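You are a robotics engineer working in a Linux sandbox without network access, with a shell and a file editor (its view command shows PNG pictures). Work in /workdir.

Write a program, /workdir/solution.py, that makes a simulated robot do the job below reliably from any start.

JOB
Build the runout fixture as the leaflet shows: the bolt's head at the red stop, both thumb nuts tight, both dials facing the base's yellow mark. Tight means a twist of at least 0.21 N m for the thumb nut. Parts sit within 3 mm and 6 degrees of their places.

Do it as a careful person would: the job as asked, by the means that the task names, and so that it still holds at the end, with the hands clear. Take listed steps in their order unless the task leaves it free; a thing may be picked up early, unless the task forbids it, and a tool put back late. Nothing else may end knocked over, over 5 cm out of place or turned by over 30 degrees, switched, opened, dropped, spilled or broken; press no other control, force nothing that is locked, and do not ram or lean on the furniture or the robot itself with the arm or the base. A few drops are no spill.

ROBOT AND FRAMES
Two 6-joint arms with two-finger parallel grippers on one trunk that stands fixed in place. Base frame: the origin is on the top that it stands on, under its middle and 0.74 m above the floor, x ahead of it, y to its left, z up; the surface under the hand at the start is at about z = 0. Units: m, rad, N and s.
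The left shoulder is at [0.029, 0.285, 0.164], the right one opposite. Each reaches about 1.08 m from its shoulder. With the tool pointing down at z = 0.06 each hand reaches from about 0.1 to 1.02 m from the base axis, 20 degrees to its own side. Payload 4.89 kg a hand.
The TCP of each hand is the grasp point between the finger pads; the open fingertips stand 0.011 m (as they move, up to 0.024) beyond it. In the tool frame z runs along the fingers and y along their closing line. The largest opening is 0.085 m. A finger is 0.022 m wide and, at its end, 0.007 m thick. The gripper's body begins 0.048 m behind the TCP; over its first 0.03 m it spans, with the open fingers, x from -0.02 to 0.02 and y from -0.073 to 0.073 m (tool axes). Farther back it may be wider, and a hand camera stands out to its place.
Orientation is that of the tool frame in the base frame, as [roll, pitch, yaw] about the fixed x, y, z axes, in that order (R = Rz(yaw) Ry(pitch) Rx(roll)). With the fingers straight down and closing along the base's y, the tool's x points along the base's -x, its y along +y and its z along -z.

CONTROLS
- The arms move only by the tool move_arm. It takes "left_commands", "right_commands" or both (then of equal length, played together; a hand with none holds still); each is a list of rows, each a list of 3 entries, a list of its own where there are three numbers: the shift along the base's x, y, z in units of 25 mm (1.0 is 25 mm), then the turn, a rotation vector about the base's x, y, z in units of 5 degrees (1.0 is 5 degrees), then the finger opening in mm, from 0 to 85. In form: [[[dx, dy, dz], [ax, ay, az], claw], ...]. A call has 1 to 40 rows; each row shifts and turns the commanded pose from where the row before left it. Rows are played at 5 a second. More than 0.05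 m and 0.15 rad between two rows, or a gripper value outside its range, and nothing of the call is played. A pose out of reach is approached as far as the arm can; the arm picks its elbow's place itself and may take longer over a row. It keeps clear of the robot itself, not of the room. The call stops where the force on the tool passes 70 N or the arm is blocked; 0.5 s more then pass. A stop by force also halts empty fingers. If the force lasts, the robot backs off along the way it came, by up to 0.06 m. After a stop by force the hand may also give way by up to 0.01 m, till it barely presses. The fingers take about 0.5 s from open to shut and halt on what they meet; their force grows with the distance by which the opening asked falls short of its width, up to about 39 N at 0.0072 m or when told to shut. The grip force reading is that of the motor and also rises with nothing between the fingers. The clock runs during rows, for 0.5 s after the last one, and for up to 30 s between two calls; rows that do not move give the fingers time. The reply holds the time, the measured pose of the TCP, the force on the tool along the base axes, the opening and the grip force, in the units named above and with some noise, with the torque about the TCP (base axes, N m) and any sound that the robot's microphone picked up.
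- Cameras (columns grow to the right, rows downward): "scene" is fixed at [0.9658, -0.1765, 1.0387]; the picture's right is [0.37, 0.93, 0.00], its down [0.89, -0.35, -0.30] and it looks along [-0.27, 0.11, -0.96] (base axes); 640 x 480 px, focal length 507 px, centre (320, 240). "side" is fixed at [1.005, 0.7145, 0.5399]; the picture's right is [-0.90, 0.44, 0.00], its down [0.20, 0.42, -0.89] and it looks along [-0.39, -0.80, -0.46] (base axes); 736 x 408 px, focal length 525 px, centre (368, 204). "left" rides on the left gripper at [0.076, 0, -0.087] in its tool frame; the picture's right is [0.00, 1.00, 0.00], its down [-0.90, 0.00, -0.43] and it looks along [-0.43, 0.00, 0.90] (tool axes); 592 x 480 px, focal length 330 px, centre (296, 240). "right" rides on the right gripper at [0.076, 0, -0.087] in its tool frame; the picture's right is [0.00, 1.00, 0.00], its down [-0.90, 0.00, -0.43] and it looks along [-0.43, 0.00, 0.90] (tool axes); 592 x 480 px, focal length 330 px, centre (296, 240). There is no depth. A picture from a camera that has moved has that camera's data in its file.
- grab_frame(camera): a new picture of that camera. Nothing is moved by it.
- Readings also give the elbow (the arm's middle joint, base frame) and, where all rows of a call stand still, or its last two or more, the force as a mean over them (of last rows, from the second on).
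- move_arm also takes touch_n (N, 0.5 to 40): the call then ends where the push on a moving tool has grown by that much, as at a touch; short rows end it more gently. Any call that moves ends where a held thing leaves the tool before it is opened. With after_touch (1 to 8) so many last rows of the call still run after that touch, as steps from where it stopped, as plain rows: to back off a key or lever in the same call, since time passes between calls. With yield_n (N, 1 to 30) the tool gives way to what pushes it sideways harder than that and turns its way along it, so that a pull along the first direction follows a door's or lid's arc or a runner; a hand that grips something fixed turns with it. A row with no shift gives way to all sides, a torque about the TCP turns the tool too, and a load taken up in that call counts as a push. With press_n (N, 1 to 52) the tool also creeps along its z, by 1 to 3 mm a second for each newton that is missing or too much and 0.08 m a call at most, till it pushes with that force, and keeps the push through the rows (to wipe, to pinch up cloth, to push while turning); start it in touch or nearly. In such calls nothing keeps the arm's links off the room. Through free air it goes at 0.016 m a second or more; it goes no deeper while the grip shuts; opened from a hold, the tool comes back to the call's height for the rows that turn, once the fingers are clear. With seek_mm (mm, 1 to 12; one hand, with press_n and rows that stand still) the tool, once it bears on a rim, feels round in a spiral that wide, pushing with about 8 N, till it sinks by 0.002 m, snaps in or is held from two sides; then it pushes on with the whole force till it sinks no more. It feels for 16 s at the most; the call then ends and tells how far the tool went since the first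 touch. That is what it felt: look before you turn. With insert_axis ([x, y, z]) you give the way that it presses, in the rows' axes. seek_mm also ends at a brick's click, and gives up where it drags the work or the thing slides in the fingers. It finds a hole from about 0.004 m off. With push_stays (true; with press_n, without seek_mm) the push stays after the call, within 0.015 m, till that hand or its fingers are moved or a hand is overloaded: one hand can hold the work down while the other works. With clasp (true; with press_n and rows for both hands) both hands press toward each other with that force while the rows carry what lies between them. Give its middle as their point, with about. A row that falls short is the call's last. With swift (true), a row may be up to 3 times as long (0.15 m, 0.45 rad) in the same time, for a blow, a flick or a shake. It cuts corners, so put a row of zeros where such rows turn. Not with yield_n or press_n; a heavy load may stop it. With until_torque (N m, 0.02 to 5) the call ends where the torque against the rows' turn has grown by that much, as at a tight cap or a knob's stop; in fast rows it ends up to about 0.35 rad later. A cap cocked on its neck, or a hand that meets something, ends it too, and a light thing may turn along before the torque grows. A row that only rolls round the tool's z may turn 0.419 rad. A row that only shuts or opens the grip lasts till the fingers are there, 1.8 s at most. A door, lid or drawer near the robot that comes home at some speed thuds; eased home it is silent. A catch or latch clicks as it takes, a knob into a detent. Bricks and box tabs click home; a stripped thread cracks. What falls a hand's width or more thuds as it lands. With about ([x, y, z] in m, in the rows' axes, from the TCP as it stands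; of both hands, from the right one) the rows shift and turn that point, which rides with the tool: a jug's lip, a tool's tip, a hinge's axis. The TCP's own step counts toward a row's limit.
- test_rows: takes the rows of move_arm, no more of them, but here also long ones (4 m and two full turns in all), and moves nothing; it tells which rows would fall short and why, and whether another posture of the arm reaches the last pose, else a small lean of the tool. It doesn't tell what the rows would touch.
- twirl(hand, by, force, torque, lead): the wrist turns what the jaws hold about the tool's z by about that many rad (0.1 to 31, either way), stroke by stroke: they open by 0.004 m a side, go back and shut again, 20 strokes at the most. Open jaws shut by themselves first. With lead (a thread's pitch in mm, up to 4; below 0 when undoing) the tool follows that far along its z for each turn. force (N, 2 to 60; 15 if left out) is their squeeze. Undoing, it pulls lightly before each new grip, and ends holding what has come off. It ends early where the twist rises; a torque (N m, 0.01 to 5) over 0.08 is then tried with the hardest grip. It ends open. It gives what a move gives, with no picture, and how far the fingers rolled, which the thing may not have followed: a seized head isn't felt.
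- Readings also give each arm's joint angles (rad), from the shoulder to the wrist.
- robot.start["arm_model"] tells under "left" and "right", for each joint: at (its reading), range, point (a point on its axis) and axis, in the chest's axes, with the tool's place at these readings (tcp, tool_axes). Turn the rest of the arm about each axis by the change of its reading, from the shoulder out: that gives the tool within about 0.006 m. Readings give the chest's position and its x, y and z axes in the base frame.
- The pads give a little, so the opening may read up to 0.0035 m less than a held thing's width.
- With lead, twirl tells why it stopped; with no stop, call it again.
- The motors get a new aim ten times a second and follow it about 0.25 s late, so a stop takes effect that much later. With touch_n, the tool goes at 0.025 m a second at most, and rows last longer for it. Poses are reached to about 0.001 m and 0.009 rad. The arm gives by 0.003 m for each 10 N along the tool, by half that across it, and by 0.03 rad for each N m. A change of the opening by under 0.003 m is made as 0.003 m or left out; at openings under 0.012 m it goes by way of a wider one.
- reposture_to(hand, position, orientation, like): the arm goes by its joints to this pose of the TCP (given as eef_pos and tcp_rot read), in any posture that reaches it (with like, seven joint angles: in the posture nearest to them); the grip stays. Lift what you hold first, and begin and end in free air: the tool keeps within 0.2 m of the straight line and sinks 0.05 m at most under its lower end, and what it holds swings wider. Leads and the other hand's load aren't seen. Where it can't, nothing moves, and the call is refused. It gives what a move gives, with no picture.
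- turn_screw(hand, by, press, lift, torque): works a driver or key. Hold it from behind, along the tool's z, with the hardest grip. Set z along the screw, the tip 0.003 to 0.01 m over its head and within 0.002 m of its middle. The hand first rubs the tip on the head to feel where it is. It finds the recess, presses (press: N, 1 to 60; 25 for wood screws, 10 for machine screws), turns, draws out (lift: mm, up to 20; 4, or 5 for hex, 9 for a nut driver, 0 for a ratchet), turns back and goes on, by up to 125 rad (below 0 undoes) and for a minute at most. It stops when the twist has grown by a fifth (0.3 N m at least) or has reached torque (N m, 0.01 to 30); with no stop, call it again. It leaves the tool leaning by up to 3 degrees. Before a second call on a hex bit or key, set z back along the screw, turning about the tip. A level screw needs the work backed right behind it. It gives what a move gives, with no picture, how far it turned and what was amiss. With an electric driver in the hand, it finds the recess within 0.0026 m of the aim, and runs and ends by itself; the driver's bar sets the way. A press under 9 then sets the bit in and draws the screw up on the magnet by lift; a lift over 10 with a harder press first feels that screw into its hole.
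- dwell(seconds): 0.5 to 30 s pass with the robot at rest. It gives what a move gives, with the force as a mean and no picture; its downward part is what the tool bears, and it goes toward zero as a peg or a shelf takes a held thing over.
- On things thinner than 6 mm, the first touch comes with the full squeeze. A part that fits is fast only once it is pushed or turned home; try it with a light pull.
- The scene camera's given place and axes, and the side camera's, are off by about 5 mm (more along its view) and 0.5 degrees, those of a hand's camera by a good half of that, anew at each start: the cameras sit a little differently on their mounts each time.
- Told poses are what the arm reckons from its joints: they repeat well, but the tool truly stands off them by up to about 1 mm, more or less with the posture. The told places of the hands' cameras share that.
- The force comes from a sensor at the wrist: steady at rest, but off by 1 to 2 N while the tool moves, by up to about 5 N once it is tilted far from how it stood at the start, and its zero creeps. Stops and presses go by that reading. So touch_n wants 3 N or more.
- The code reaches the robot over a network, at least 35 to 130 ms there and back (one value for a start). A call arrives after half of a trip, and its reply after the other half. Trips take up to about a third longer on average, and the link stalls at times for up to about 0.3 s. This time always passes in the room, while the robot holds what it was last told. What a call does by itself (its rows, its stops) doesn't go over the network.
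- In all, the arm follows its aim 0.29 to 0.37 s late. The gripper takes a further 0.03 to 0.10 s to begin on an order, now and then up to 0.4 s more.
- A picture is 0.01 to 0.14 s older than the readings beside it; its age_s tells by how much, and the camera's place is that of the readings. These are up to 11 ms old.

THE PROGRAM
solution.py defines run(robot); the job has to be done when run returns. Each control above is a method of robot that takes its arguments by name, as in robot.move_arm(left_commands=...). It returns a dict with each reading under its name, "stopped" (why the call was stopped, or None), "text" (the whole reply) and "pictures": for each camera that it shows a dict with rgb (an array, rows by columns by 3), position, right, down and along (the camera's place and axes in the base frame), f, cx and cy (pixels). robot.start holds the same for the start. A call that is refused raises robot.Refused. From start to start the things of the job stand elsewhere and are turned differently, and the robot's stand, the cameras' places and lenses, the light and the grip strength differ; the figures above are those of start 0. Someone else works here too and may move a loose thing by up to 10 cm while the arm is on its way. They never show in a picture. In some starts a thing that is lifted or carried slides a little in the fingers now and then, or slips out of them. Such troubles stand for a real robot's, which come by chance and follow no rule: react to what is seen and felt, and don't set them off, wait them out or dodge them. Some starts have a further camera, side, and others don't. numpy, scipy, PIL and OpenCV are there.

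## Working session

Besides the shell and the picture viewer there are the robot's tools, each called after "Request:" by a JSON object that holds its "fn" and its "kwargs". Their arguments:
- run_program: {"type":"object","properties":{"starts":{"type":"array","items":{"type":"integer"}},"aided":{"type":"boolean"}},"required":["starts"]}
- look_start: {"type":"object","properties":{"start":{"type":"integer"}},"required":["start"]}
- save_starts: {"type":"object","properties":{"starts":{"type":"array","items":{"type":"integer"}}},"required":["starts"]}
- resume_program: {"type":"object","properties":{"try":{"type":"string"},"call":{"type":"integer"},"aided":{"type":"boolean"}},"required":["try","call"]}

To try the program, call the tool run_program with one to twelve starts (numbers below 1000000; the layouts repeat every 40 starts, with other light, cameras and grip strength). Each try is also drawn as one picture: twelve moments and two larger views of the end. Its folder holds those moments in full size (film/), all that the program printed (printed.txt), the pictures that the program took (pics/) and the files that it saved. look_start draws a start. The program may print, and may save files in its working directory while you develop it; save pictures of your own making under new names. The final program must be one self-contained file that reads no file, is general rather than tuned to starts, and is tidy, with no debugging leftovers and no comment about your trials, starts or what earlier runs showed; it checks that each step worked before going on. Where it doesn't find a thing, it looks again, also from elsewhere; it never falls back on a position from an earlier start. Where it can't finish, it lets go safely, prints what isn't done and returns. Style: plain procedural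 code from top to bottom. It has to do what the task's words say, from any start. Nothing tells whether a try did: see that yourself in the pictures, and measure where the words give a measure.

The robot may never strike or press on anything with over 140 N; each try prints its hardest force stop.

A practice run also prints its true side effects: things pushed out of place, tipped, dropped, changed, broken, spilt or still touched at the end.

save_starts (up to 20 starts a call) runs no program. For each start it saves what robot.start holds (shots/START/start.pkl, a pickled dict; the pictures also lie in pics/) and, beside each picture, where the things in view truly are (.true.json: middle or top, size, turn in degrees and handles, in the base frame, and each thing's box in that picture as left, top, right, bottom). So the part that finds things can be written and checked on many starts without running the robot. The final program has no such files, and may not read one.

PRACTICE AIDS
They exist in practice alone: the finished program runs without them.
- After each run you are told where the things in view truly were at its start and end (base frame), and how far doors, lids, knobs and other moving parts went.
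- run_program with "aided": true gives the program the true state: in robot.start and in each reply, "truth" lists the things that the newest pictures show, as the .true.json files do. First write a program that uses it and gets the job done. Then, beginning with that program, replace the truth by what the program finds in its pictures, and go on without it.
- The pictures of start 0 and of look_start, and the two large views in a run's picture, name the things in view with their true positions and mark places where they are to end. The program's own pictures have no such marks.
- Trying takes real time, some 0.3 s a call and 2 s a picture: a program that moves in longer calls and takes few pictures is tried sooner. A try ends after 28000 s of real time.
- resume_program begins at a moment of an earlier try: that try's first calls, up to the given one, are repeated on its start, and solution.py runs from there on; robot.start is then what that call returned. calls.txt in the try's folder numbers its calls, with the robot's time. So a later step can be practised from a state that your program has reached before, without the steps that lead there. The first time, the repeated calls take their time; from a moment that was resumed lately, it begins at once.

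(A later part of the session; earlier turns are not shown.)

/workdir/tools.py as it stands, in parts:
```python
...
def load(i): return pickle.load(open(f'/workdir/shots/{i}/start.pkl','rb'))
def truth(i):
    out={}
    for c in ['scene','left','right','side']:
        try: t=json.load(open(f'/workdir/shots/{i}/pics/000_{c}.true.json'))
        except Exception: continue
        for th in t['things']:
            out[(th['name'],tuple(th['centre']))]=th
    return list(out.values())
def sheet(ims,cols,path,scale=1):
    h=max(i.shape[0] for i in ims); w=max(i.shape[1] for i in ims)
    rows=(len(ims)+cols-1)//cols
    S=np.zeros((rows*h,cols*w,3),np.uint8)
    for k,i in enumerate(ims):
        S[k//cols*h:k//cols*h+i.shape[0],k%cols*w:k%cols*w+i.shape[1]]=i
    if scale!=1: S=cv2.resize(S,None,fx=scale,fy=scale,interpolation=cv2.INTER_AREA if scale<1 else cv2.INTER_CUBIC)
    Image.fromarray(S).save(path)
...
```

```bash
cd /workdir && ls -la && ls src runs
```

```text
total 64
drwxr-xr-x  8 agent agent 4096 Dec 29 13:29 .
drwxr-xr-x 22 root  root  4096 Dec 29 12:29 ..
-rw-r--r--  1 agent agent 2385 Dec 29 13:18 dev1.py
-rw-r--r--  1 agent agent 2385 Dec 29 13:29 dev1b.py
drwxr-xr-x  2 agent agent 4096 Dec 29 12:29 pics
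drwxr-xr-x 18 agent agent 4096 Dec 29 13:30 runs
drwxr-xr-x 42 agent agent 4096 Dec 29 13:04 shots
-rw-r--r--  1 agent agent 2097 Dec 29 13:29 solution.py
drwxr-xr-x  2 agent agent 4096 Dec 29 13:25 src
drwxr-xr-x  3 agent agent 4096 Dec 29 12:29 start0
-rw-r--r--  1 agent agent 1703 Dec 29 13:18 t1.py
-rw-r--r--  1 agent agent 1051 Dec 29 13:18 t2.py
-rw-r--r--  1 agent agent 4076 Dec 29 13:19 t3.py
drwxr-xr-x  2 agent agent 4096 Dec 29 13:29 tmp
-rw-r--r--  1 agent agent 2320 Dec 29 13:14 tools.py
runs:
003_start1
004_start0
005_start0
006_start1
006_start3
007_start1
008_start40
008_start42
008_start44
008_start45
008_start46
008_start47
008_start48
008_start49
008_start51
008_start54

src:
a_head.py
b_geom.py
dev_collect.py
```

```bash
cd /workdir && cat src/a_head.py src/b_geom.py && cat src/dev_collect.py
```

```text
"""Builds the runout fixture: dowels, risers, vee blocks, stop, bolt, columns, bridge, washers, thumb nuts, dials.

Every part is a small solid model. The hand cameras find a part by fitting its edges in several pictures, a height map
of the bench decides how it can be gripped and carried, and every step is checked by feel and by sight.
Lengths are in metres, except in the tables of shapes, which are in millimetres.
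"""
from types import SimpleNamespace as Record

import cv2
import numpy as np
from scipy.spatial.transform import Rotation

MM = 0.001
EYE = np.eye(4)
X, Y, Z = np.eye(3)


class Trouble(Exception):
    """A step did not work and may be tried again."""


class Stuck(Exception):
    """The job cannot be finished."""


# ---------------------------------------------------------------- frames and solids

def frame(at=(0, 0, 0), turn=(0, 0, 0)):
    """A 4x4 pose from a position and a rotation vector."""
    pose = np.eye(4)
    pose[:3, :3] = Rotation.from_rotvec(turn).as_matrix()
    pose[:3, 3] = at
    return pose


def shift(x, y, z):
    """A shift in millimetres."""
    return frame(np.array([x, y, z]) * MM)


def spin(axis, degrees):
    return frame(turn=np.radians(degrees) * np.asarray(axis, float))


def moved(pose, by=(0, 0, 0), turn=(0, 0, 0)):
    """The pose turned about its own origin and shifted, both along the outer axes."""
    result = frame(pose[:3, 3] + by, turn)
    result[:3, :3] = result[:3, :3] @ pose[:3, :3]
    return result


def gap(start, end):
    """The shift and the rotation vector that lead from one pose to another."""
    return end[:3, 3] - start[:3, 3], Rotation.from_matrix(end[:3, :3] @ start[:3, :3].T).as_rotvec()


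def apply(pose, points):
    return points @ pose[:3, :3].T + pose[:3, 3]


def inverse(pose):
    return np.linalg.inv(pose)


def norm(vectors):
    return np.linalg.norm(vectors, axis=-1)


def unit(vectors):
    return vectors / (norm(vectors)[..., None] + 1e-12)


def degrees_between(a, b):
    return np.degrees(np.arccos(np.clip(unit(a) @ unit(b), -1, 1)))


def steps(low, high, most):
    return np.linspace(low, high, int(np.ceil((high - low) / most)) + 1)


def lattice(*axes):
    return np.stack(np.meshgrid(*axes, indexing="ij"), -1).reshape(-1, len(axes))


def rectangle(length, width, x=0, y=0):
    return np.array([[1, -1], [1, 1], [-1, 1], [-1, -1]]) * [length / 2, width / 2] + [x, y]


def circle(diameter, x=0, y=0, sides=24):
    angle = np.arange(sides) * 2 * np.pi / sides
    return np.c_[np.cos(angle), np.sin(angle)] * diameter * 0.502 + [x, y]


def edge_samples(a, b, one, other, smooth, pitch):
    """Points along an edge; each row holds place, direction, the two face normals and whether it is rounded."""
    count = max(1, round(norm(b - a) / pitch))
    points = a + (np.arange(count)[:, None] + 0.5) / count * (b - a)
    return np.c_[points * MM, np.tile(np.r_[unit(b - a), one, other, smooth], (count, 1))]


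def placed_edges(edges, place):
    turned = edges[:, 3:12].reshape(-1, 3) @ place[:3, :3].T
    return np.c_[apply(place, edges[:, :3]), turned.reshape(-1, 9), edges[:, 12]]


def prism(outline, low, high, place=EYE, pitch=2.5, skin=1.5):
    """A convex solid: an anticlockwise outline drawn along z. With many sides it counts as round."""
    outline = np.asarray(outline, float)
    foot, top = (np.c_[outline, np.full(len(outline), z)] for z in (low, high))
    sides = unit(np.cross(np.roll(foot, -1, 0) - foot, Z))
    edges, points = [], []
    for i, side in enumerate(sides):
        j = (i + 1) % len(sides)
        edges += [edge_samples(foot[i], foot[j], side, -Z, 0, pitch), edge_samples(top[i], top[j], side, Z, 0, pitch),
                  edge_samples(foot[j], top[j], side, sides[j], len(sides) > 8, pitch)]
        length = norm(foot[j] - foot[i])
        wall = lattice(steps(0, length, skin), steps(0, high - low, skin))
        points.append(foot[i] + wall[:, :1] / length * (foot[j] - foot[i]) + wall[:, 1:] * Z)
    offsets = (sides * foot).sum(1)
    cap = lattice(*(steps(a, b, skin) for a, b in zip(outline.min(0), outline.max(0))), [low, high])
    points.append(cap[(cap @ sides.T <= offsets + 1e-6).all(1)])
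    normals = np.vstack([sides, Z, -Z]) @ place[:3, :3].T
    return Record(normals=normals, offsets=np.r_[offsets, high, -low] * MM + normals @ place[:3, 3],
                  edges=placed_edges(np.vstack(edges), place), skin=apply(place, np.vstack(points) * MM),
                  corners=apply(place, np.vstack([foot, top]) * MM))


def block(xs, ys, zs, **options):
    return prism(rectangle(abs(xs[1] - xs[0]), abs(ys[1] - ys[0]), np.mean(xs), np.mean(ys)), *sorted(zs), **options)


def mark(outline, z, facing=1, place=EYE, pitch=2.5):
    """The rim of a hole or a label on a flat face."""
    points = np.c_[outline, np.full(len(outline), z)]
    edges = [edge_samples(a, b, facing * Z, facing * Z, 0, pitch) for a, b in zip(points, np.roll(points, -1, 0))]
    return placed_edges(np.vstack(edges), place)


def depth_in(solid, points):
    return (solid.offsets - points @ solid.normals.T).min(-1)


def shape(solids, marks=()):
    """Solids joined into one model, without the edges that lie in the joints."""
    edges = list(marks)
    for solid in solids:
        own = solid.edges
        keep = np.ones(len(own), bool)
        for other in solids:
            if other is not solid:
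                for side in (-1, 1):
                    keep &= depth_in(other, own[:, :3] + side * 0.2 * MM * unit(own[:, 6:9] - own[:, 9:12])) < 0
        edges.append(own[keep])
    skin = np.vstack([solid.skin for solid in solids])
    return Record(solids=solids, edges=np.vstack(edges), skin=skin, radius=norm(skin).max(),
                  corners=np.vstack([solid.corners for solid in solids]))


def screened(points, eye, solids):
    """Which of the points are hidden from the eye by one of the solids."""
    hidden = np.zeros(len(points), bool)
    for solid in solids:
        near = solid.offsets - 0.25 * MM - points @ solid.normals.T
        far = solid.offsets - 0.25 * MM - solid.normals @ eye
        crossing = near / (near - far + 1e-12)
        enter = np.where(near < 0, np.where(far < 0, 2, crossing), 0).max(1)
        leave = np.where(far < 0, crossing, 1).min(1)
        hidden |= enter < leave
    return hidden


import numpy as np, pickle, time
from scipy.spatial.transform import Rotation as Rot
S={}
DOWN=np.diag([-1.,1,-1])
def ori(yaw=0,pitch=0,roll=0):
    return Rot.from_euler('ZYX',[yaw,pitch,roll],degrees=True).as_matrix()@DOWN
def go(robot,h,p,yaw=0,pitch=0):
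    p0,y0,q0=S[h]; p=np.array(p,float)
    n=int(max(np.linalg.norm(p-p0)/0.048,np.radians(np.hypot(yaw-y0,pitch-q0))/0.145))+1
    Rs=[ori(y0+(yaw-y0)*k/n,q0+(pitch-q0)*k/n) for k in range(n+1)]
    rows=[[list((p-p0)/n/0.025),list(Rot.from_matrix(b@a.T).as_rotvec(degrees=True)/5),85] for a,b in zip(Rs,Rs[1:])]+[[[0,0,0],[0,0,0],85]]
    S['r']=robot.move_arm(**{h+'_commands':rows}); S[h]=(p,yaw,pitch)
    if S['r']['stopped']: print(h,p,yaw,pitch,S['r']['stopped'])
def snap(robot,h,tag):
    r=robot.grab_frame(camera=h)
    S.setdefault('pics',[]).append(dict(cam=h,tag=tag,pic=r['pictures'][h],r={k:v for k,v in S['r'].items() if k not in('pictures','truth')}))
def look(robot,h,at,dist,yaw,pitch,tag):
    R=ori(yaw,pitch); ray=R@np.array([-0.26,0,0.966]); cam=np.array(at)-dist*ray
    go(robot,h,cam-R@np.array([0.076,0,-0.087]),yaw,pitch); snap(robot,h,tag)
def run(robot):
    S['r']=robot.start
    for h in('left','right'): S[h]=(np.array(robot.start[h+'_eef_pos']),0,0)
    T=robot.start['truth']; T=T['things'] if isinstance(T,dict) else T
    B=np.array([t['centre'] for t in T if t['name']=='long test bolt'][0])-[.175,0,0]; B[2]=0
    go(robot,'left',[0.45,0.6,0.33])
    for h,s in(('right',-1),('left',1)):
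        look(robot,h,[0.5,0,0],0.48,0,10,'over')
        for yaw,pitch,dist in ((0,0,.2),(0,28,.22),(-60*s,10,.21),(-100*s,-20,.24)):
            look(robot,h,B+[0,0,.03],dist,yaw,pitch,'base')
        for y in (0.05,0.14,0.23,0.32,0.41): look(robot,h,B+[-0.02,s*y,0],0.3,-90*s,0,'survey')
        for y in (0.45,0.36,0.27,0.18,0.09): look(robot,h,B+[0.16,s*y,0],0.3,90*s,0,'survey')
        for yaw,pitch,dist in ((100*s,-20,.24),(60*s,10,.21)):
            look(robot,h,B+[0,0,.03],dist,yaw,pitch,'base')
        if h=='right': go(robot,h,[0.45,-0.6,0.33])
    pickle.dump(S['pics'],open('pics.pkl','wb'))
```

```bash
cd /workdir && cat tools.py dev1.py t1.py t3.py
```

```text
import pickle, json, numpy as np, cv2
from PIL import Image
def load(i): return pickle.load(open(f'/workdir/shots/{i}/start.pkl','rb'))
def truth(i):
    out={}
    for c in ['scene','left','right','side']:
        try: t=json.load(open(f'/workdir/shots/{i}/pics/000_{c}.true.json'))
        except Exception: continue
        for th in t['things']:
            out[(th['name'],tuple(th['centre']))]=th
    return list(out.values())
def sheet(ims,cols,path,scale=1):
    h=max(i.shape[0] for i in ims); w=max(i.shape[1] for i in ims)
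    rows=(len(ims)+cols-1)//cols
    S=np.zeros((rows*h,cols*w,3),np.uint8)
    for k,i in enumerate(ims):
        S[k//cols*h:k//cols*h+i.shape[0],k%cols*w:k%cols*w+i.shape[1]]=i
    if scale!=1: S=cv2.resize(S,None,fx=scale,fy=scale,interpolation=cv2.INTER_AREA if scale<1 else cv2.INTER_CUBIC)
    Image.fromarray(S).save(path)
from scipy.spatial.transform import Rotation as Rot
def tcp(r,h):
    T=np.eye(4); T[:3,:3]=Rot.from_euler('xyz',r[h+'_tcp_rot']).as_matrix(); T[:3,3]=r[h+'_eef_pos']; return T
def camT(p):
    T=np.eye(4); T[:3,:3]=np.array([p['right'],p['down'],p['along']]).T; T[:3,3]=p['position']; return T
def rect(rgb,C,f,o,ex,ey,xr,yr,res,grid=10,gamma=1):
    xs=np.arange(xr[0],xr[1],res); ys=np.arange(yr[0],yr[1],res)
    X,Y=np.meshgrid(xs,ys); P=np.array(o)+X[...,None]*np.array(ex)/1000+Y[...,None]*np.array(ey)/1000
    Q=(P-C[:3,3])@C[:3,:3]; u=Q[...,0]/Q[...,2]*f+rgb.shape[1]/2-0.5; v=Q[...,1]/Q[...,2]*f+rgb.shape[0]/2-0.5
    im=cv2.remap(rgb,u.astype('f4'),v.astype('f4'),cv2.INTER_CUBIC)
    im=(255*(im/255.)**gamma).astype(np.uint8)
    if grid:
        ov=im.copy()
        for x in range(int(np.ceil(xr[0]/grid))*grid,int(xr[1]),grid):
            c=int(round((x-xr[0])/res)); cv2.line(ov,(c,0),(c,len(ys)),(0,255,0) if x%(5*grid) else (255,0,0))
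            if x%(2*grid)==0: cv2.putText(im,str(x),(c+1,10),0,.38,(255,255,0)); cv2.putText(ov,str(x),(c+1,10),0,.38,(255,255,0))
        for y in range(int(np.ceil(yr[0]/grid))*grid,int(yr[1]),grid):
            c=int(round((y-yr[0])/res)); cv2.line(ov,(0,c),(len(xs),c),(0,255,0) if y%(5*grid) else (255,0,0))
            if y%(2*grid)==0: cv2.putText(im,str(y),(0,c-1),0,.38,(255,255,0)); cv2.putText(ov,str(y),(0,c-1),0,.38,(255,255,0))
        im=cv2.addWeighted(im,.7,ov,.3,0)
    return im
exec(open('/workdir/src/a_head.py').read()+open('/workdir/src/b_geom.py').read())
import tools, pickle
from scipy.optimize import least_squares
P=pickle.load(open('runs/005_start0/pics.pkl','rb'))
MOUNT=np.eye(4); MOUNT[:3,:3]=Rotation.from_matrix(np.array([[0,1,0],[-.9025,0,-.4305],[-.4305,0,.9025]]).T).as_matrix(); MOUNT[:3,3]=[.0763,0,-.0874]
def mkview(p):
    rgb=p['pic']['rgb']; im=cv2.GaussianBlur(rgb.astype('f4'),(0,0),0.6)
    lev=cv2.GaussianBlur(im.mean(2),(0,0),4)[...,None]+25
    return Record(rgb=rgb,tool=tools.tcp(p['r'],p['cam']),told=tools.camT(p['pic']),f=p['pic']['f'],centre=np.array([p['pic']['cx'],p['pic']['cy']])-.5,
       gx=cv2.Sobel(im,-1,1,0,scale=1/8)/lev,gy=cv2.Sobel(im,-1,0,1,scale=1/8)/lev)
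def project(v,pts):
    q=(pts-v.pose[:3,3])@v.pose[:3,:3]; return v.f*q[...,:2]/q[...,2:]+v.centre
def visible(v,m,pose):
    eye=apply(inverse(pose),v.pose[:3,3]); e=m.edges; ray=unit(eye-e[:,:3])
    a,b=(ray*e[:,6:9]).sum(1),(ray*e[:,9:12]).sum(1)
    e=e[np.where(e[:,12]>0,a*b<0,np.maximum(a,b)>0.05)]
    e=e[~screened(e[:,:3],eye,m.solids)]
    px=project(v,apply(pose,e[:,:3]))
    return e[(px[:,0]>4)&(px[:,0]<587)&(px[:,1]>4)&(px[:,1]<288)]
def match(v,e,pose,reach):
    pts=apply(pose,e[:,:3]); px=project(v,pts); t=unit(project(v,pts+1e-4*e[:,3:6]@pose[:3,:3].T)-px); n=t[:,::-1]*[1,-1]
    d=np.arange(-np.ceil(2*reach)*2-1,np.ceil(2*reach)*2+2)*.5
    at=(px[:,None]+d[None,:,None]*n[:,None]).astype('f4')
    gx,gy=(cv2.remap(g,at,None,cv2.INTER_CUBIC) for g in (v.gx,v.gy))
    s=norm(gx*n[:,None,:1]+gy*n[:,None,1:])-0.8*norm(gx*t[:,None,:1]+gy*t[:,None,1:])
    mid=s[:,1:-1]; val=np.where((mid>=s[:,:-2])&(mid>s[:,2:])&(mid>0),mid/(abs(mid)+.08),0)*np.exp(-.5*(d[1:-1]/reach)**2)
    k=val.argmax(1)+1; i=np.arange(len(k)); a,b,c=s[i,k-1],s[i,k],s[i,k+1]
    off=d[k]+.5*np.clip(.5*(a-c)/(a-2*b+c-1e-9),-1,1)
    return n,(px*n).sum(1)+off,val.max(1)
def draw(v,m,pose,im=None,sc=3,col=(0,255,0)):
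    if im is None: im=cv2.resize(v.rgb,None,fx=sc,fy=sc,interpolation=cv2.INTER_CUBIC)
    for p in project(v,apply(pose,visible(v,m,pose)[:,:3])): cv2.circle(im,(int(round((p[0]+.5)*sc-.5)),int(round((p[1]+.5)*sc-.5))),1,col,-1)
    return im
def getview(i):
    v=mkview(P[i]); cal=pickle.load(open('tmp/cal0.pkl','rb'))[P[i]['cam']]
    t=v.told@inverse(MOUNT); t[:3,3]=v.tool[:3,3]; v.pose=t@cal[0]; v.f=329.8*(1-.0015); return v
exec(open('dev1.py').read())
base=shape([block((-45,45),(-155,155),(10,26),pitch=5,skin=10)],[mark(circle(13.4,x,y),26) for x,y in((20,62),(-20,62),(20,-62),(-20,-62),(0,-100))]+[mark(rectangle(21.6,21.6,0,y),26) for y in(-130,130)])
base.edges=base.edges[base.edges[:,2]>0.0255]
out={}
for h,idx in(('right',range(12)),('left',range(37,49))):
  V=[mkview(P[i]) for i in idx]
  for mode in('tool','told','mix'):
    for v in V:
        v.t=v.tool.copy() if mode=='tool' else v.told@inverse(MOUNT)
        if mode=='mix': v.t[:3,3]=v.tool[:3,3]
    x=np.zeros(13)
    def setp(x):
        for v in V: v.pose=v.t@MOUNT@frame(x[:3],x[3:6]); v.f=329.8*(1+x[12])
        return frame([.475+x[6],-.05+x[7],x[8]],x[9:12])
    for reach in(8,8,5,3,2,1.5,1,1):
        B=setp(x); E=[visible(v,base,B) for v in V]; Mt=[match(v,e,B,reach) for v,e in zip(V,E)]
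        def res(x,split=False):
            B=setp(x); r=[((project(v,apply(B,e[:,:3]))*n).sum(1)-c)*np.sqrt(w) for v,e,(n,c,w) in zip(V,E,Mt)]
            return r if split else np.concatenate(r)
        x=least_squares(res,x,loss='cauchy',f_scale=reach/2,x_scale=1e-3).x
    print(h,mode,np.round(x*1000,2),np.round([np.median(abs(r)) for r in res(x,True)],2))
    B=setp(x); per=[]
    for v,e,(n,c,w) in zip(V,E,Mt):
        y=least_squares(lambda y:((project(v,apply(moved(B,[y[0],y[1],0],[0,0,y[2]]),e[:,:3]))*n).sum(1)-c)*np.sqrt(w),np.zeros(3),loss='cauchy',f_scale=.5,x_scale=1e-3).x; per.append(y*1000)
    print('  per view rms',np.round(np.std(per,0),2),np.round(np.abs(per).max(0),2))
    if mode=='mix': out[h]=(MOUNT@frame(x[:3],x[3:6]),B)
pickle.dump(out,open('tmp/cal0.pkl','wb'))
tools.sheet([draw(V[0],base,B)[200:900]],1,'tmp/a.png')
exec(open('dev1.py').read())
ALONGX=np.eye(4); ALONGX[:3,:3]=[[0,0,1],[1,0,0],[0,1,0]]
def fitdims(name,fn,d0,pose,idx,free=(0,1,2,3,4,5),r=0.05):
    V=[getview(i) for i in idx]; d=np.array(d0,float); free=list(free)
    for reach in(4,3,2,2,1.5,1.2,1,1,1):
        m=fn(*d); m.edges=np.c_[m.edges,np.arange(len(m.edges))]
        D=[]
        for k in range(len(d)):
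            e=fn(*(d+1e-4*np.eye(len(d))[k])).edges
            D.append((e[:,:3]-m.edges[:,:3])/1e-4 if len(e)==len(m.edges) else 0*m.edges[:,:3])
        D=np.array(D).reshape(len(d),len(m.edges),3)
        E=[visible(v,m,pose) for v in V]; Mt=[match(v,e,pose,reach) if len(e) else None for v,e in zip(V,E)]
        def mk(x):
            y=np.zeros(6); y[free]=x[:len(free)]; return moved(pose,y[:3]*MM,y[3:]*.02)
        def res(x):
            B=mk(x); return np.concatenate([((project(v,apply(B,e[:,:3]+np.tensordot(x[len(free):],D[:,e[:,13].astype(int)],1)))*t[0]).sum(1)-t[1])*np.sqrt(t[2]) for v,e,t in zip(V,E,Mt) if t]+[x*.3])
        x=least_squares(res,np.zeros(len(free)+len(d)),loss='cauchy',f_scale=reach/2).x
        pose=mk(x); d=d+x[len(free):]
    print(name,np.round(d,1),'at',np.round(pose[:3,3]*1000-[475,-50,0],1),np.round(Rotation.from_matrix(pose[:3,:3]).as_euler('xyz',degrees=True),1),np.round(np.mean(np.concatenate([t[2] for t in Mt if t])),2))
    v=V[0]; im=draw(v,fn(*d),pose); p=(project(v,pose[:3,3])+.5)*3; R=3*r*330/norm(v.pose[:3,3]-pose[:3,3]); size=380
    ims.append(cv2.warpAffine(im,np.array([[size/2/R,0,size/2-p[0]*size/2/R],[0,size/2/R,size/2-p[1]*size/2/R]]),(size,size),flags=cv2.INTER_AREA))
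ims=[]
at=lambda x,y,z:shift(475+x,-50+y,z)
def vee(h,b,hole): return shape([prism([(0,-14),(32,-14),(32,14),(h,14),(0,14-b)],-15,15,ALONGX),prism([(0,-14),(0,14-b),(-h,14),(-32,14),(-32,-14)],-15,15,ALONGX)],[mark(circle(hole,0,y),-14,-1) for y in(-20,20)])
fitdims('veeside',vee,[14.1,14.1,13],frame([.726,-.436,.015])@spin(Z,6)@spin(Y,90),[21,19,20])
fitdims('vee',vee,[14.1,14.1,13],frame([.342,-.312,.014])@spin(Z,10),[22,23,24])
fitdims('riser',lambda h,s:shape([block((-15,15),(-32,32),(-6,6))],[mark(circle(h,0,y),6) for y in(-s,s)]),[13.5,20],frame([.505,-.32,.016])@spin(Z,10),[25,26,27,28,29,30])
fitdims('dowel',lambda a,h:shape([prism(circle(a),-17,h)]),[12,17.1],frame([.556,-.326,.027]),[25,26,27,28,29,30],(0,1),.03)
fitdims('stop',lambda a,h:shape([prism(circle(a),-22,h)]),[14,32.1],frame([.44,-.312,.042]),[27,25,26,28,29,30],(0,1),.05)
def ring(o,i,h): return shape([prism(circle(o),0,h)],[mark(circle(i),h)])
for x in(-7,55,117,179): fitdims('ring',ring,[22,13.5,6.1],at(x,-195,10),[28,29,30,25,26,27],(0,1),.03)
fitdims('stopring',ring,[22,13.5,6.1],at(-35,-262,10),[27,28,29,30,25,26],(0,1),.03)
for y in(222,322): fitdims('post',ring,[22,9,30.1],at(-12,y,10),[58,59,60],(0,1),.04)
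fitdims('bridge',lambda a,b,c,d:shape([block((-15,15),(-145,145),(-6,6))],[mark(circle(a,0,y),6) for y in(-b,b)]+[mark(circle(c,0,y),6) for y in(-d,d)]),[12,130,9,32],at(105,0,24),[35,34,36,31,32,33],r=.15)
ALY=spin(X,-90)
fitdims('bolt',lambda a,b:shape([prism(circle(a),-85+b,85,ALY),prism(circle(27.6,sides=6),-85,-85+b,ALY)]),[15,10.1],at(175,0,26),[32,31,33],r=.1)
fitdims('column',lambda a,b:shape([block((-10,10),(-10,10),(-45,b)),prism(circle(a),b,55)]),[10,25.1],at(100,197,65),[49,50,51,53,54],(0,1,2),r=.07)
fitdims('socket',lambda a,b,h:shape([block((-a,a),(-a,a),(0,h))],[mark(rectangle(b,b),h)]),[15.1,22,10.1],at(100,197,10),[49,50,51,53,54],(0,1),r=.04)
fitdims('washer',lambda a,b:shape([prism(circle(a),-2,2)],[mark(circle(b),2)]),[26,11],at(170,265,20),[52,53,54,49,50,51],(0,1,2),r=.03)
fitdims('nut',ring,[29,11,12.1],at(80,336,10),[55,56,57],(0,1),r=.03)
def dial(a,b,c,d,e,f,g,h,k):
    return shape([prism(circle(54),-9.5,9.5,ALONGX),prism(circle(a,k,0,12),26,b),prism(circle(c,k,0,12),-d,-26),prism(circle(e,k,0,12),-f,-d),prism(circle(g,k,0,12),-h,-f)],[mark(circle(48),9.5,1,ALONGX)])
fitdims('dial',dial,[7,36.1,12,32.1,8,48.1,4,66.1,0],at(176,326,19.5)@spin(Z,-12)@spin(Y,-90),[54,52,53,50,56],r=.07)
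tools.sheet(ims,5,'tmp/a.png')
```

View /workdir/start0/pics/000_scene.png

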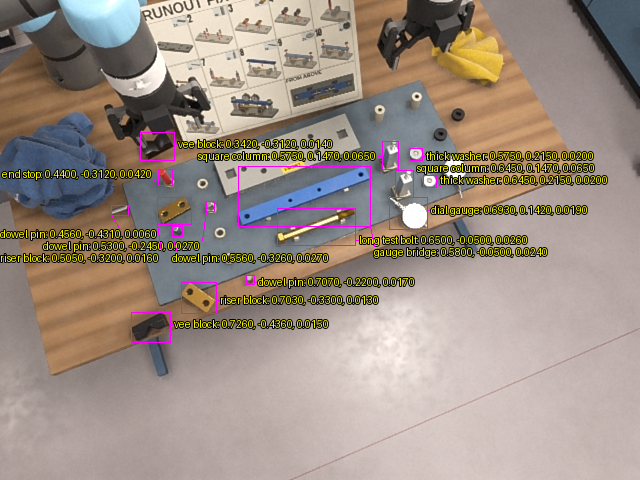

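```bash
cd /workdir && mkdir -p data && for n in 40 42 44 45 46 47 48 49 51 54; do cp runs/008_start$n/pics.pkl data/$n.pkl; done; cp runs/006_start1/pics.pkl data/1.pkl; cp runs/006_start3/pics.pkl data/3.pkl; ls -la data; ls runs/008_start54; python3 -c "
import tools
for t in tools.truth(14): print(t)
r=tools.load(14); print(r.keys()); print(r['arm_model'])
"
```

```text
total 353928
drwxr-xr-x 2 agent agent     4096 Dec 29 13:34 .
drwxr-xr-x 9 agent agent     4096 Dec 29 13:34 ..
-rw-r--r-- 1 agent agent 35900642 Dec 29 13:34 1.pkl
-rw-r--r-- 1 agent agent 35900571 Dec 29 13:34 3.pkl
-rw-r--r-- 1 agent agent 29059626 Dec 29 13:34 40.pkl
-rw-r--r-- 1 agent agent 29059613 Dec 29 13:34 42.pkl
-rw-r--r-- 1 agent agent 29059425 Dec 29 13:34 44.pkl
-rw-r--r-- 1 agent agent 29059331 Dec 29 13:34 45.pkl
-rw-r--r-- 1 agent agent 29059478 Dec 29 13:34 46.pkl
-rw-r--r-- 1 agent agent 29059460 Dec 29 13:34 47.pkl
-rw-r--r-- 1 agent agent 29059518 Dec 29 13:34 48.pkl
-rw-r--r-- 1 agent agent 29059485 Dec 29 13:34 49.pkl
-rw-r--r-- 1 agent agent 29059619 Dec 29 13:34 51.pkl
-rw-r--r-- 1 agent agent 29059788 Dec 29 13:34 54.pkl
calls.txt
film
film.png
pics
pics.pkl
printed.txt
solution.py
{'name': 'dowel pin', 'centre': [0.604, -0.328, 0.027], 'size': [0.012, 0.012, 0.034], 'yaw': -124.0, 'tilt': 0, 'foot_top_z': [0.01, 0.044], 'box': [270, 181, 277, 198]}
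{'name': 'dowel pin', 'centre': [0.656, -0.362, 0.017], 'size': [0.012, 0.012, 0.034], 'yaw': 14.0, 'tilt': 0, 'foot_top_z': [0.0, 0.034], 'box': [242, 185, 249, 201]}
{'name': 'dowel pin', 'centre': [0.505, -0.315, 0.027], 'size': [0.012, 0.012, 0.034], 'yaw': -76.0, 'tilt': 0, 'foot_top_z': [0.01, 0.044], 'box': [315, 175, 321, 191]}
{'name': 'dowel pin', 'centre': [0.42, -0.295, 0.027], 'size': [0.012, 0.012, 0.034], 'yaw': 90.0, 'tilt': 0, 'foot_top_z': [0.01, 0.044], 'box': [353, 171, 359, 183]}
{'name': 'riser block', 'centre': [0.374, -0.419, 0.016], 'size': [0.03, 0.064, 0.012], 'yaw': -28.0, 'tilt': 0, 'foot_top_z': [0.01, 0.022], 'box': [342, 157, 350, 170]}
{'name': 'vee block', 'centre': [0.632, -0.425, 0.024], 'size': [0.03, 0.064, 0.028], 'yaw': 146.0, 'tilt': 0, 'foot_top_z': [0.01, 0.038], 'box': [235, 168, 257, 190]}
{'name': 'riser block', 'centre': [0.485, -0.362, 0.016], 'size': [0.03, 0.064, 0.012], 'yaw': 90.0, 'tilt': 0, 'foot_top_z': [0.01, 0.022], 'box': [302, 172, 332, 186]}
{'name': 'vee block', 'centre': [0.449, -0.511, 0.014], 'size': [0.03, 0.064, 0.028], 'yaw': 88.0, 'tilt': 0, 'foot_top_z': [0.0, 0.028], 'box': [291, 150, 319, 167]}
{'name': 'end stop', 'centre': [0.39, -0.362, 0.042], 'size': [0.014, 0.014, 0.064], 'yaw': 90.0, 'tilt': 0, 'foot_top_z': [0.01, 0.074], 'box': [350, 148, 356, 171]}
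{'name': 'long test bolt', 'centre': [0.6, -0.1, 0.026], 'size': [0.024, 0.028, 0.17], 'yaw': 180.0, 'tilt': 90, 'foot_top_z': [0.013, 0.039], 'box': [296, 208, 346, 254]}
{'name': 'gauge bridge', 'centre': [0.53, -0.1, 0.024], 'size': [0.29, 0.03, 0.012], 'yaw': 90.0, 'tilt': 0, 'foot_top_z': [0.018, 0.03], 'box': [315, 193, 403, 261]}
{'name': 'square column', 'centre': [0.595, 0.097, 0.065], 'size': [0.02, 0.02, 0.11], 'yaw': 90.0, 'tilt': 0, 'foot_top_z': [0.01, 0.12], 'box': [370, 224, 388, 286]}
{'name': 'thick washer', 'centre': [0.595, 0.165, 0.02], 'size': [0.026, 0.026, 0.004], 'yaw': 90.0, 'tilt': 0, 'foot_top_z': [0.018, 0.022], 'box': [393, 298, 412, 311]}
{'name': 'square column', 'centre': [0.525, 0.097, 0.065], 'size': [0.02, 0.02, 0.11], 'yaw': 90.0, 'tilt': 0, 'foot_top_z': [0.01, 0.12], 'box': [407, 214, 426, 274]}
{'name': 'dial gauge', 'centre': [0.542, 0.145, 0.024], 'size': [0.054, 0.019, 0.102], 'yaw': -165.0, 'tilt': 75, 'foot_top_z': [-0.005, 0.053], 'box': [401, 273, 451, 304]}
{'name': 'dial gauge', 'centre': [0.471, 0.306, 0.01], 'size': [0.054, 0.019, 0.102], 'yaw': 154.0, 'tilt': 90, 'foot_top_z': [0.0, 0.019], 'box': [517, 313, 560, 362]}
dict_keys(['stopped', 'text', 'time', 'left_eef_pos', 'left_tcp_rot', 'left_wrist_force', 'left_ft_torque', 'left_gripper_width', 'left_grasp_force', 'left_joint angles', 'left_elbow', 'right_eef_pos', 'right_tcp_rot', 'right_wrist_force', 'right_ft_torque', 'right_gripper_width', 'right_grasp_force', 'right_joint angles', 'right_elbow', 'chest position', 'chest axes', 'pictures', 'arm_model'])
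{'left': {'at': [0.31957, 0.1672, 0.0, 1.54113, 1.7085, 1.57062, 0.31957], 'range': [[-2.96706, 2.96706], [-1.65806, 1.95477], [0.0, 0.0], [0.03491, 2.86234], [-1.15192, 4.76475], [-2.96706, 2.96706], [-3.05433, 3.05433]], 'point': [[0.06, 0.42, 0.0], [0.0167, 0.289, 0.0], [0.0167, 0.289, 0.0], [0.125, 0.3911, 0.4191], [0.4936, 0.2692, 0.3653], [0.4537, 0.1486, 0.3653], [0.5487, 0.1172, 0.2653]], 'axis': [[0.0, 0.0, -1.0], [0.3141, 0.9494, 0.0], [0.0, 0.0, 0.0], [0.3141, 0.9494, 0.0], [-0.3141, -0.9494, 0.0], [0.9494, -0.3141, 0.0001], [0.0, 0.0002, 1.0]], 'slides': [False, False, False, False, False, False, False], 'tcp': [0.5487, 0.1171, 0.1233], 'tool_axes': [[-1.0, -0.0001, 0.0], [-0.0001, 1.0, -0.0002], [0.0, -0.0002, -1.0]]}, 'right': {'at': [-0.23265, 0.06545, 0.0, 1.69262, 1.7579, 1.57097, -0.23265], 'range': [[-2.96706, 2.96706], [-1.65806, 1.95477], [0.0, 0.0], [0.03491, 2.86234], [-1.15192, 4.76475], [-2.96706, 2.96706], [-3.05433, 3.05433]], 'point': [[0.06, -0.42, 0.0], [0.0918, -0.2857, 0.0], [0.0918, -0.2857, 0.0], [0.0887, -0.4196, 0.4241], [0.4634, -0.5084, 0.3511], [0.4927, -0.3849, 0.3511], [0.59, -0.4079, 0.2511]], 'axis': [[0.0, 0.0, 1.0], [0.2306, 0.973, 0.0], [0.0, 0.0, 0.0], [0.2306, 0.973, 0.0], [-0.2306, -0.973, 0.0], [-0.973, 0.2306, 0.0003], [-0.0003, 0.0, -1.0]], 'slides': [False, False, False, False, False, False, False], 'tcp': [0.5899, -0.4079, 0.109], 'tool_axes': [[-1.0, 0.0001, 0.0003], [0.0001, 1.0, 0.0], [-0.0003, 0.0, -1.0]]}}
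```

View /workdir/runs/008_start54/film.png

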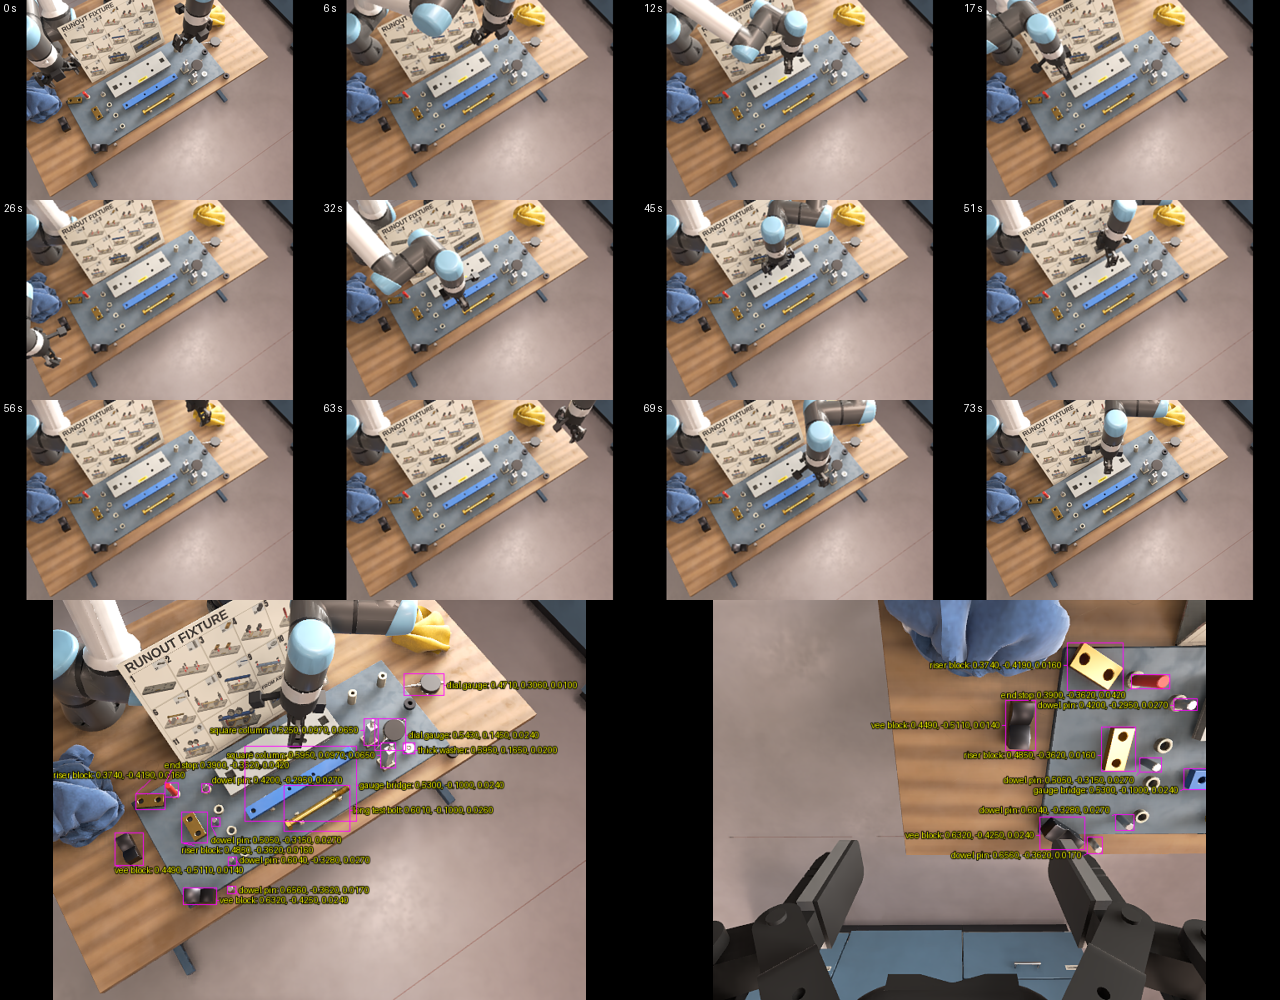

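```bash
cd /workdir && python3 -c "
import tools,pickle
ims=[]
for n in (40,54,44,45):
    P=pickle.load(open(f'data/{n}.pkl','rb'))
    ims+= [p['pic']['rgb'] for p in P if p['tag']=='over']
tools.sheet(ims,4,'tmp/a.png',.75)
"
```

```text
(no output)
```

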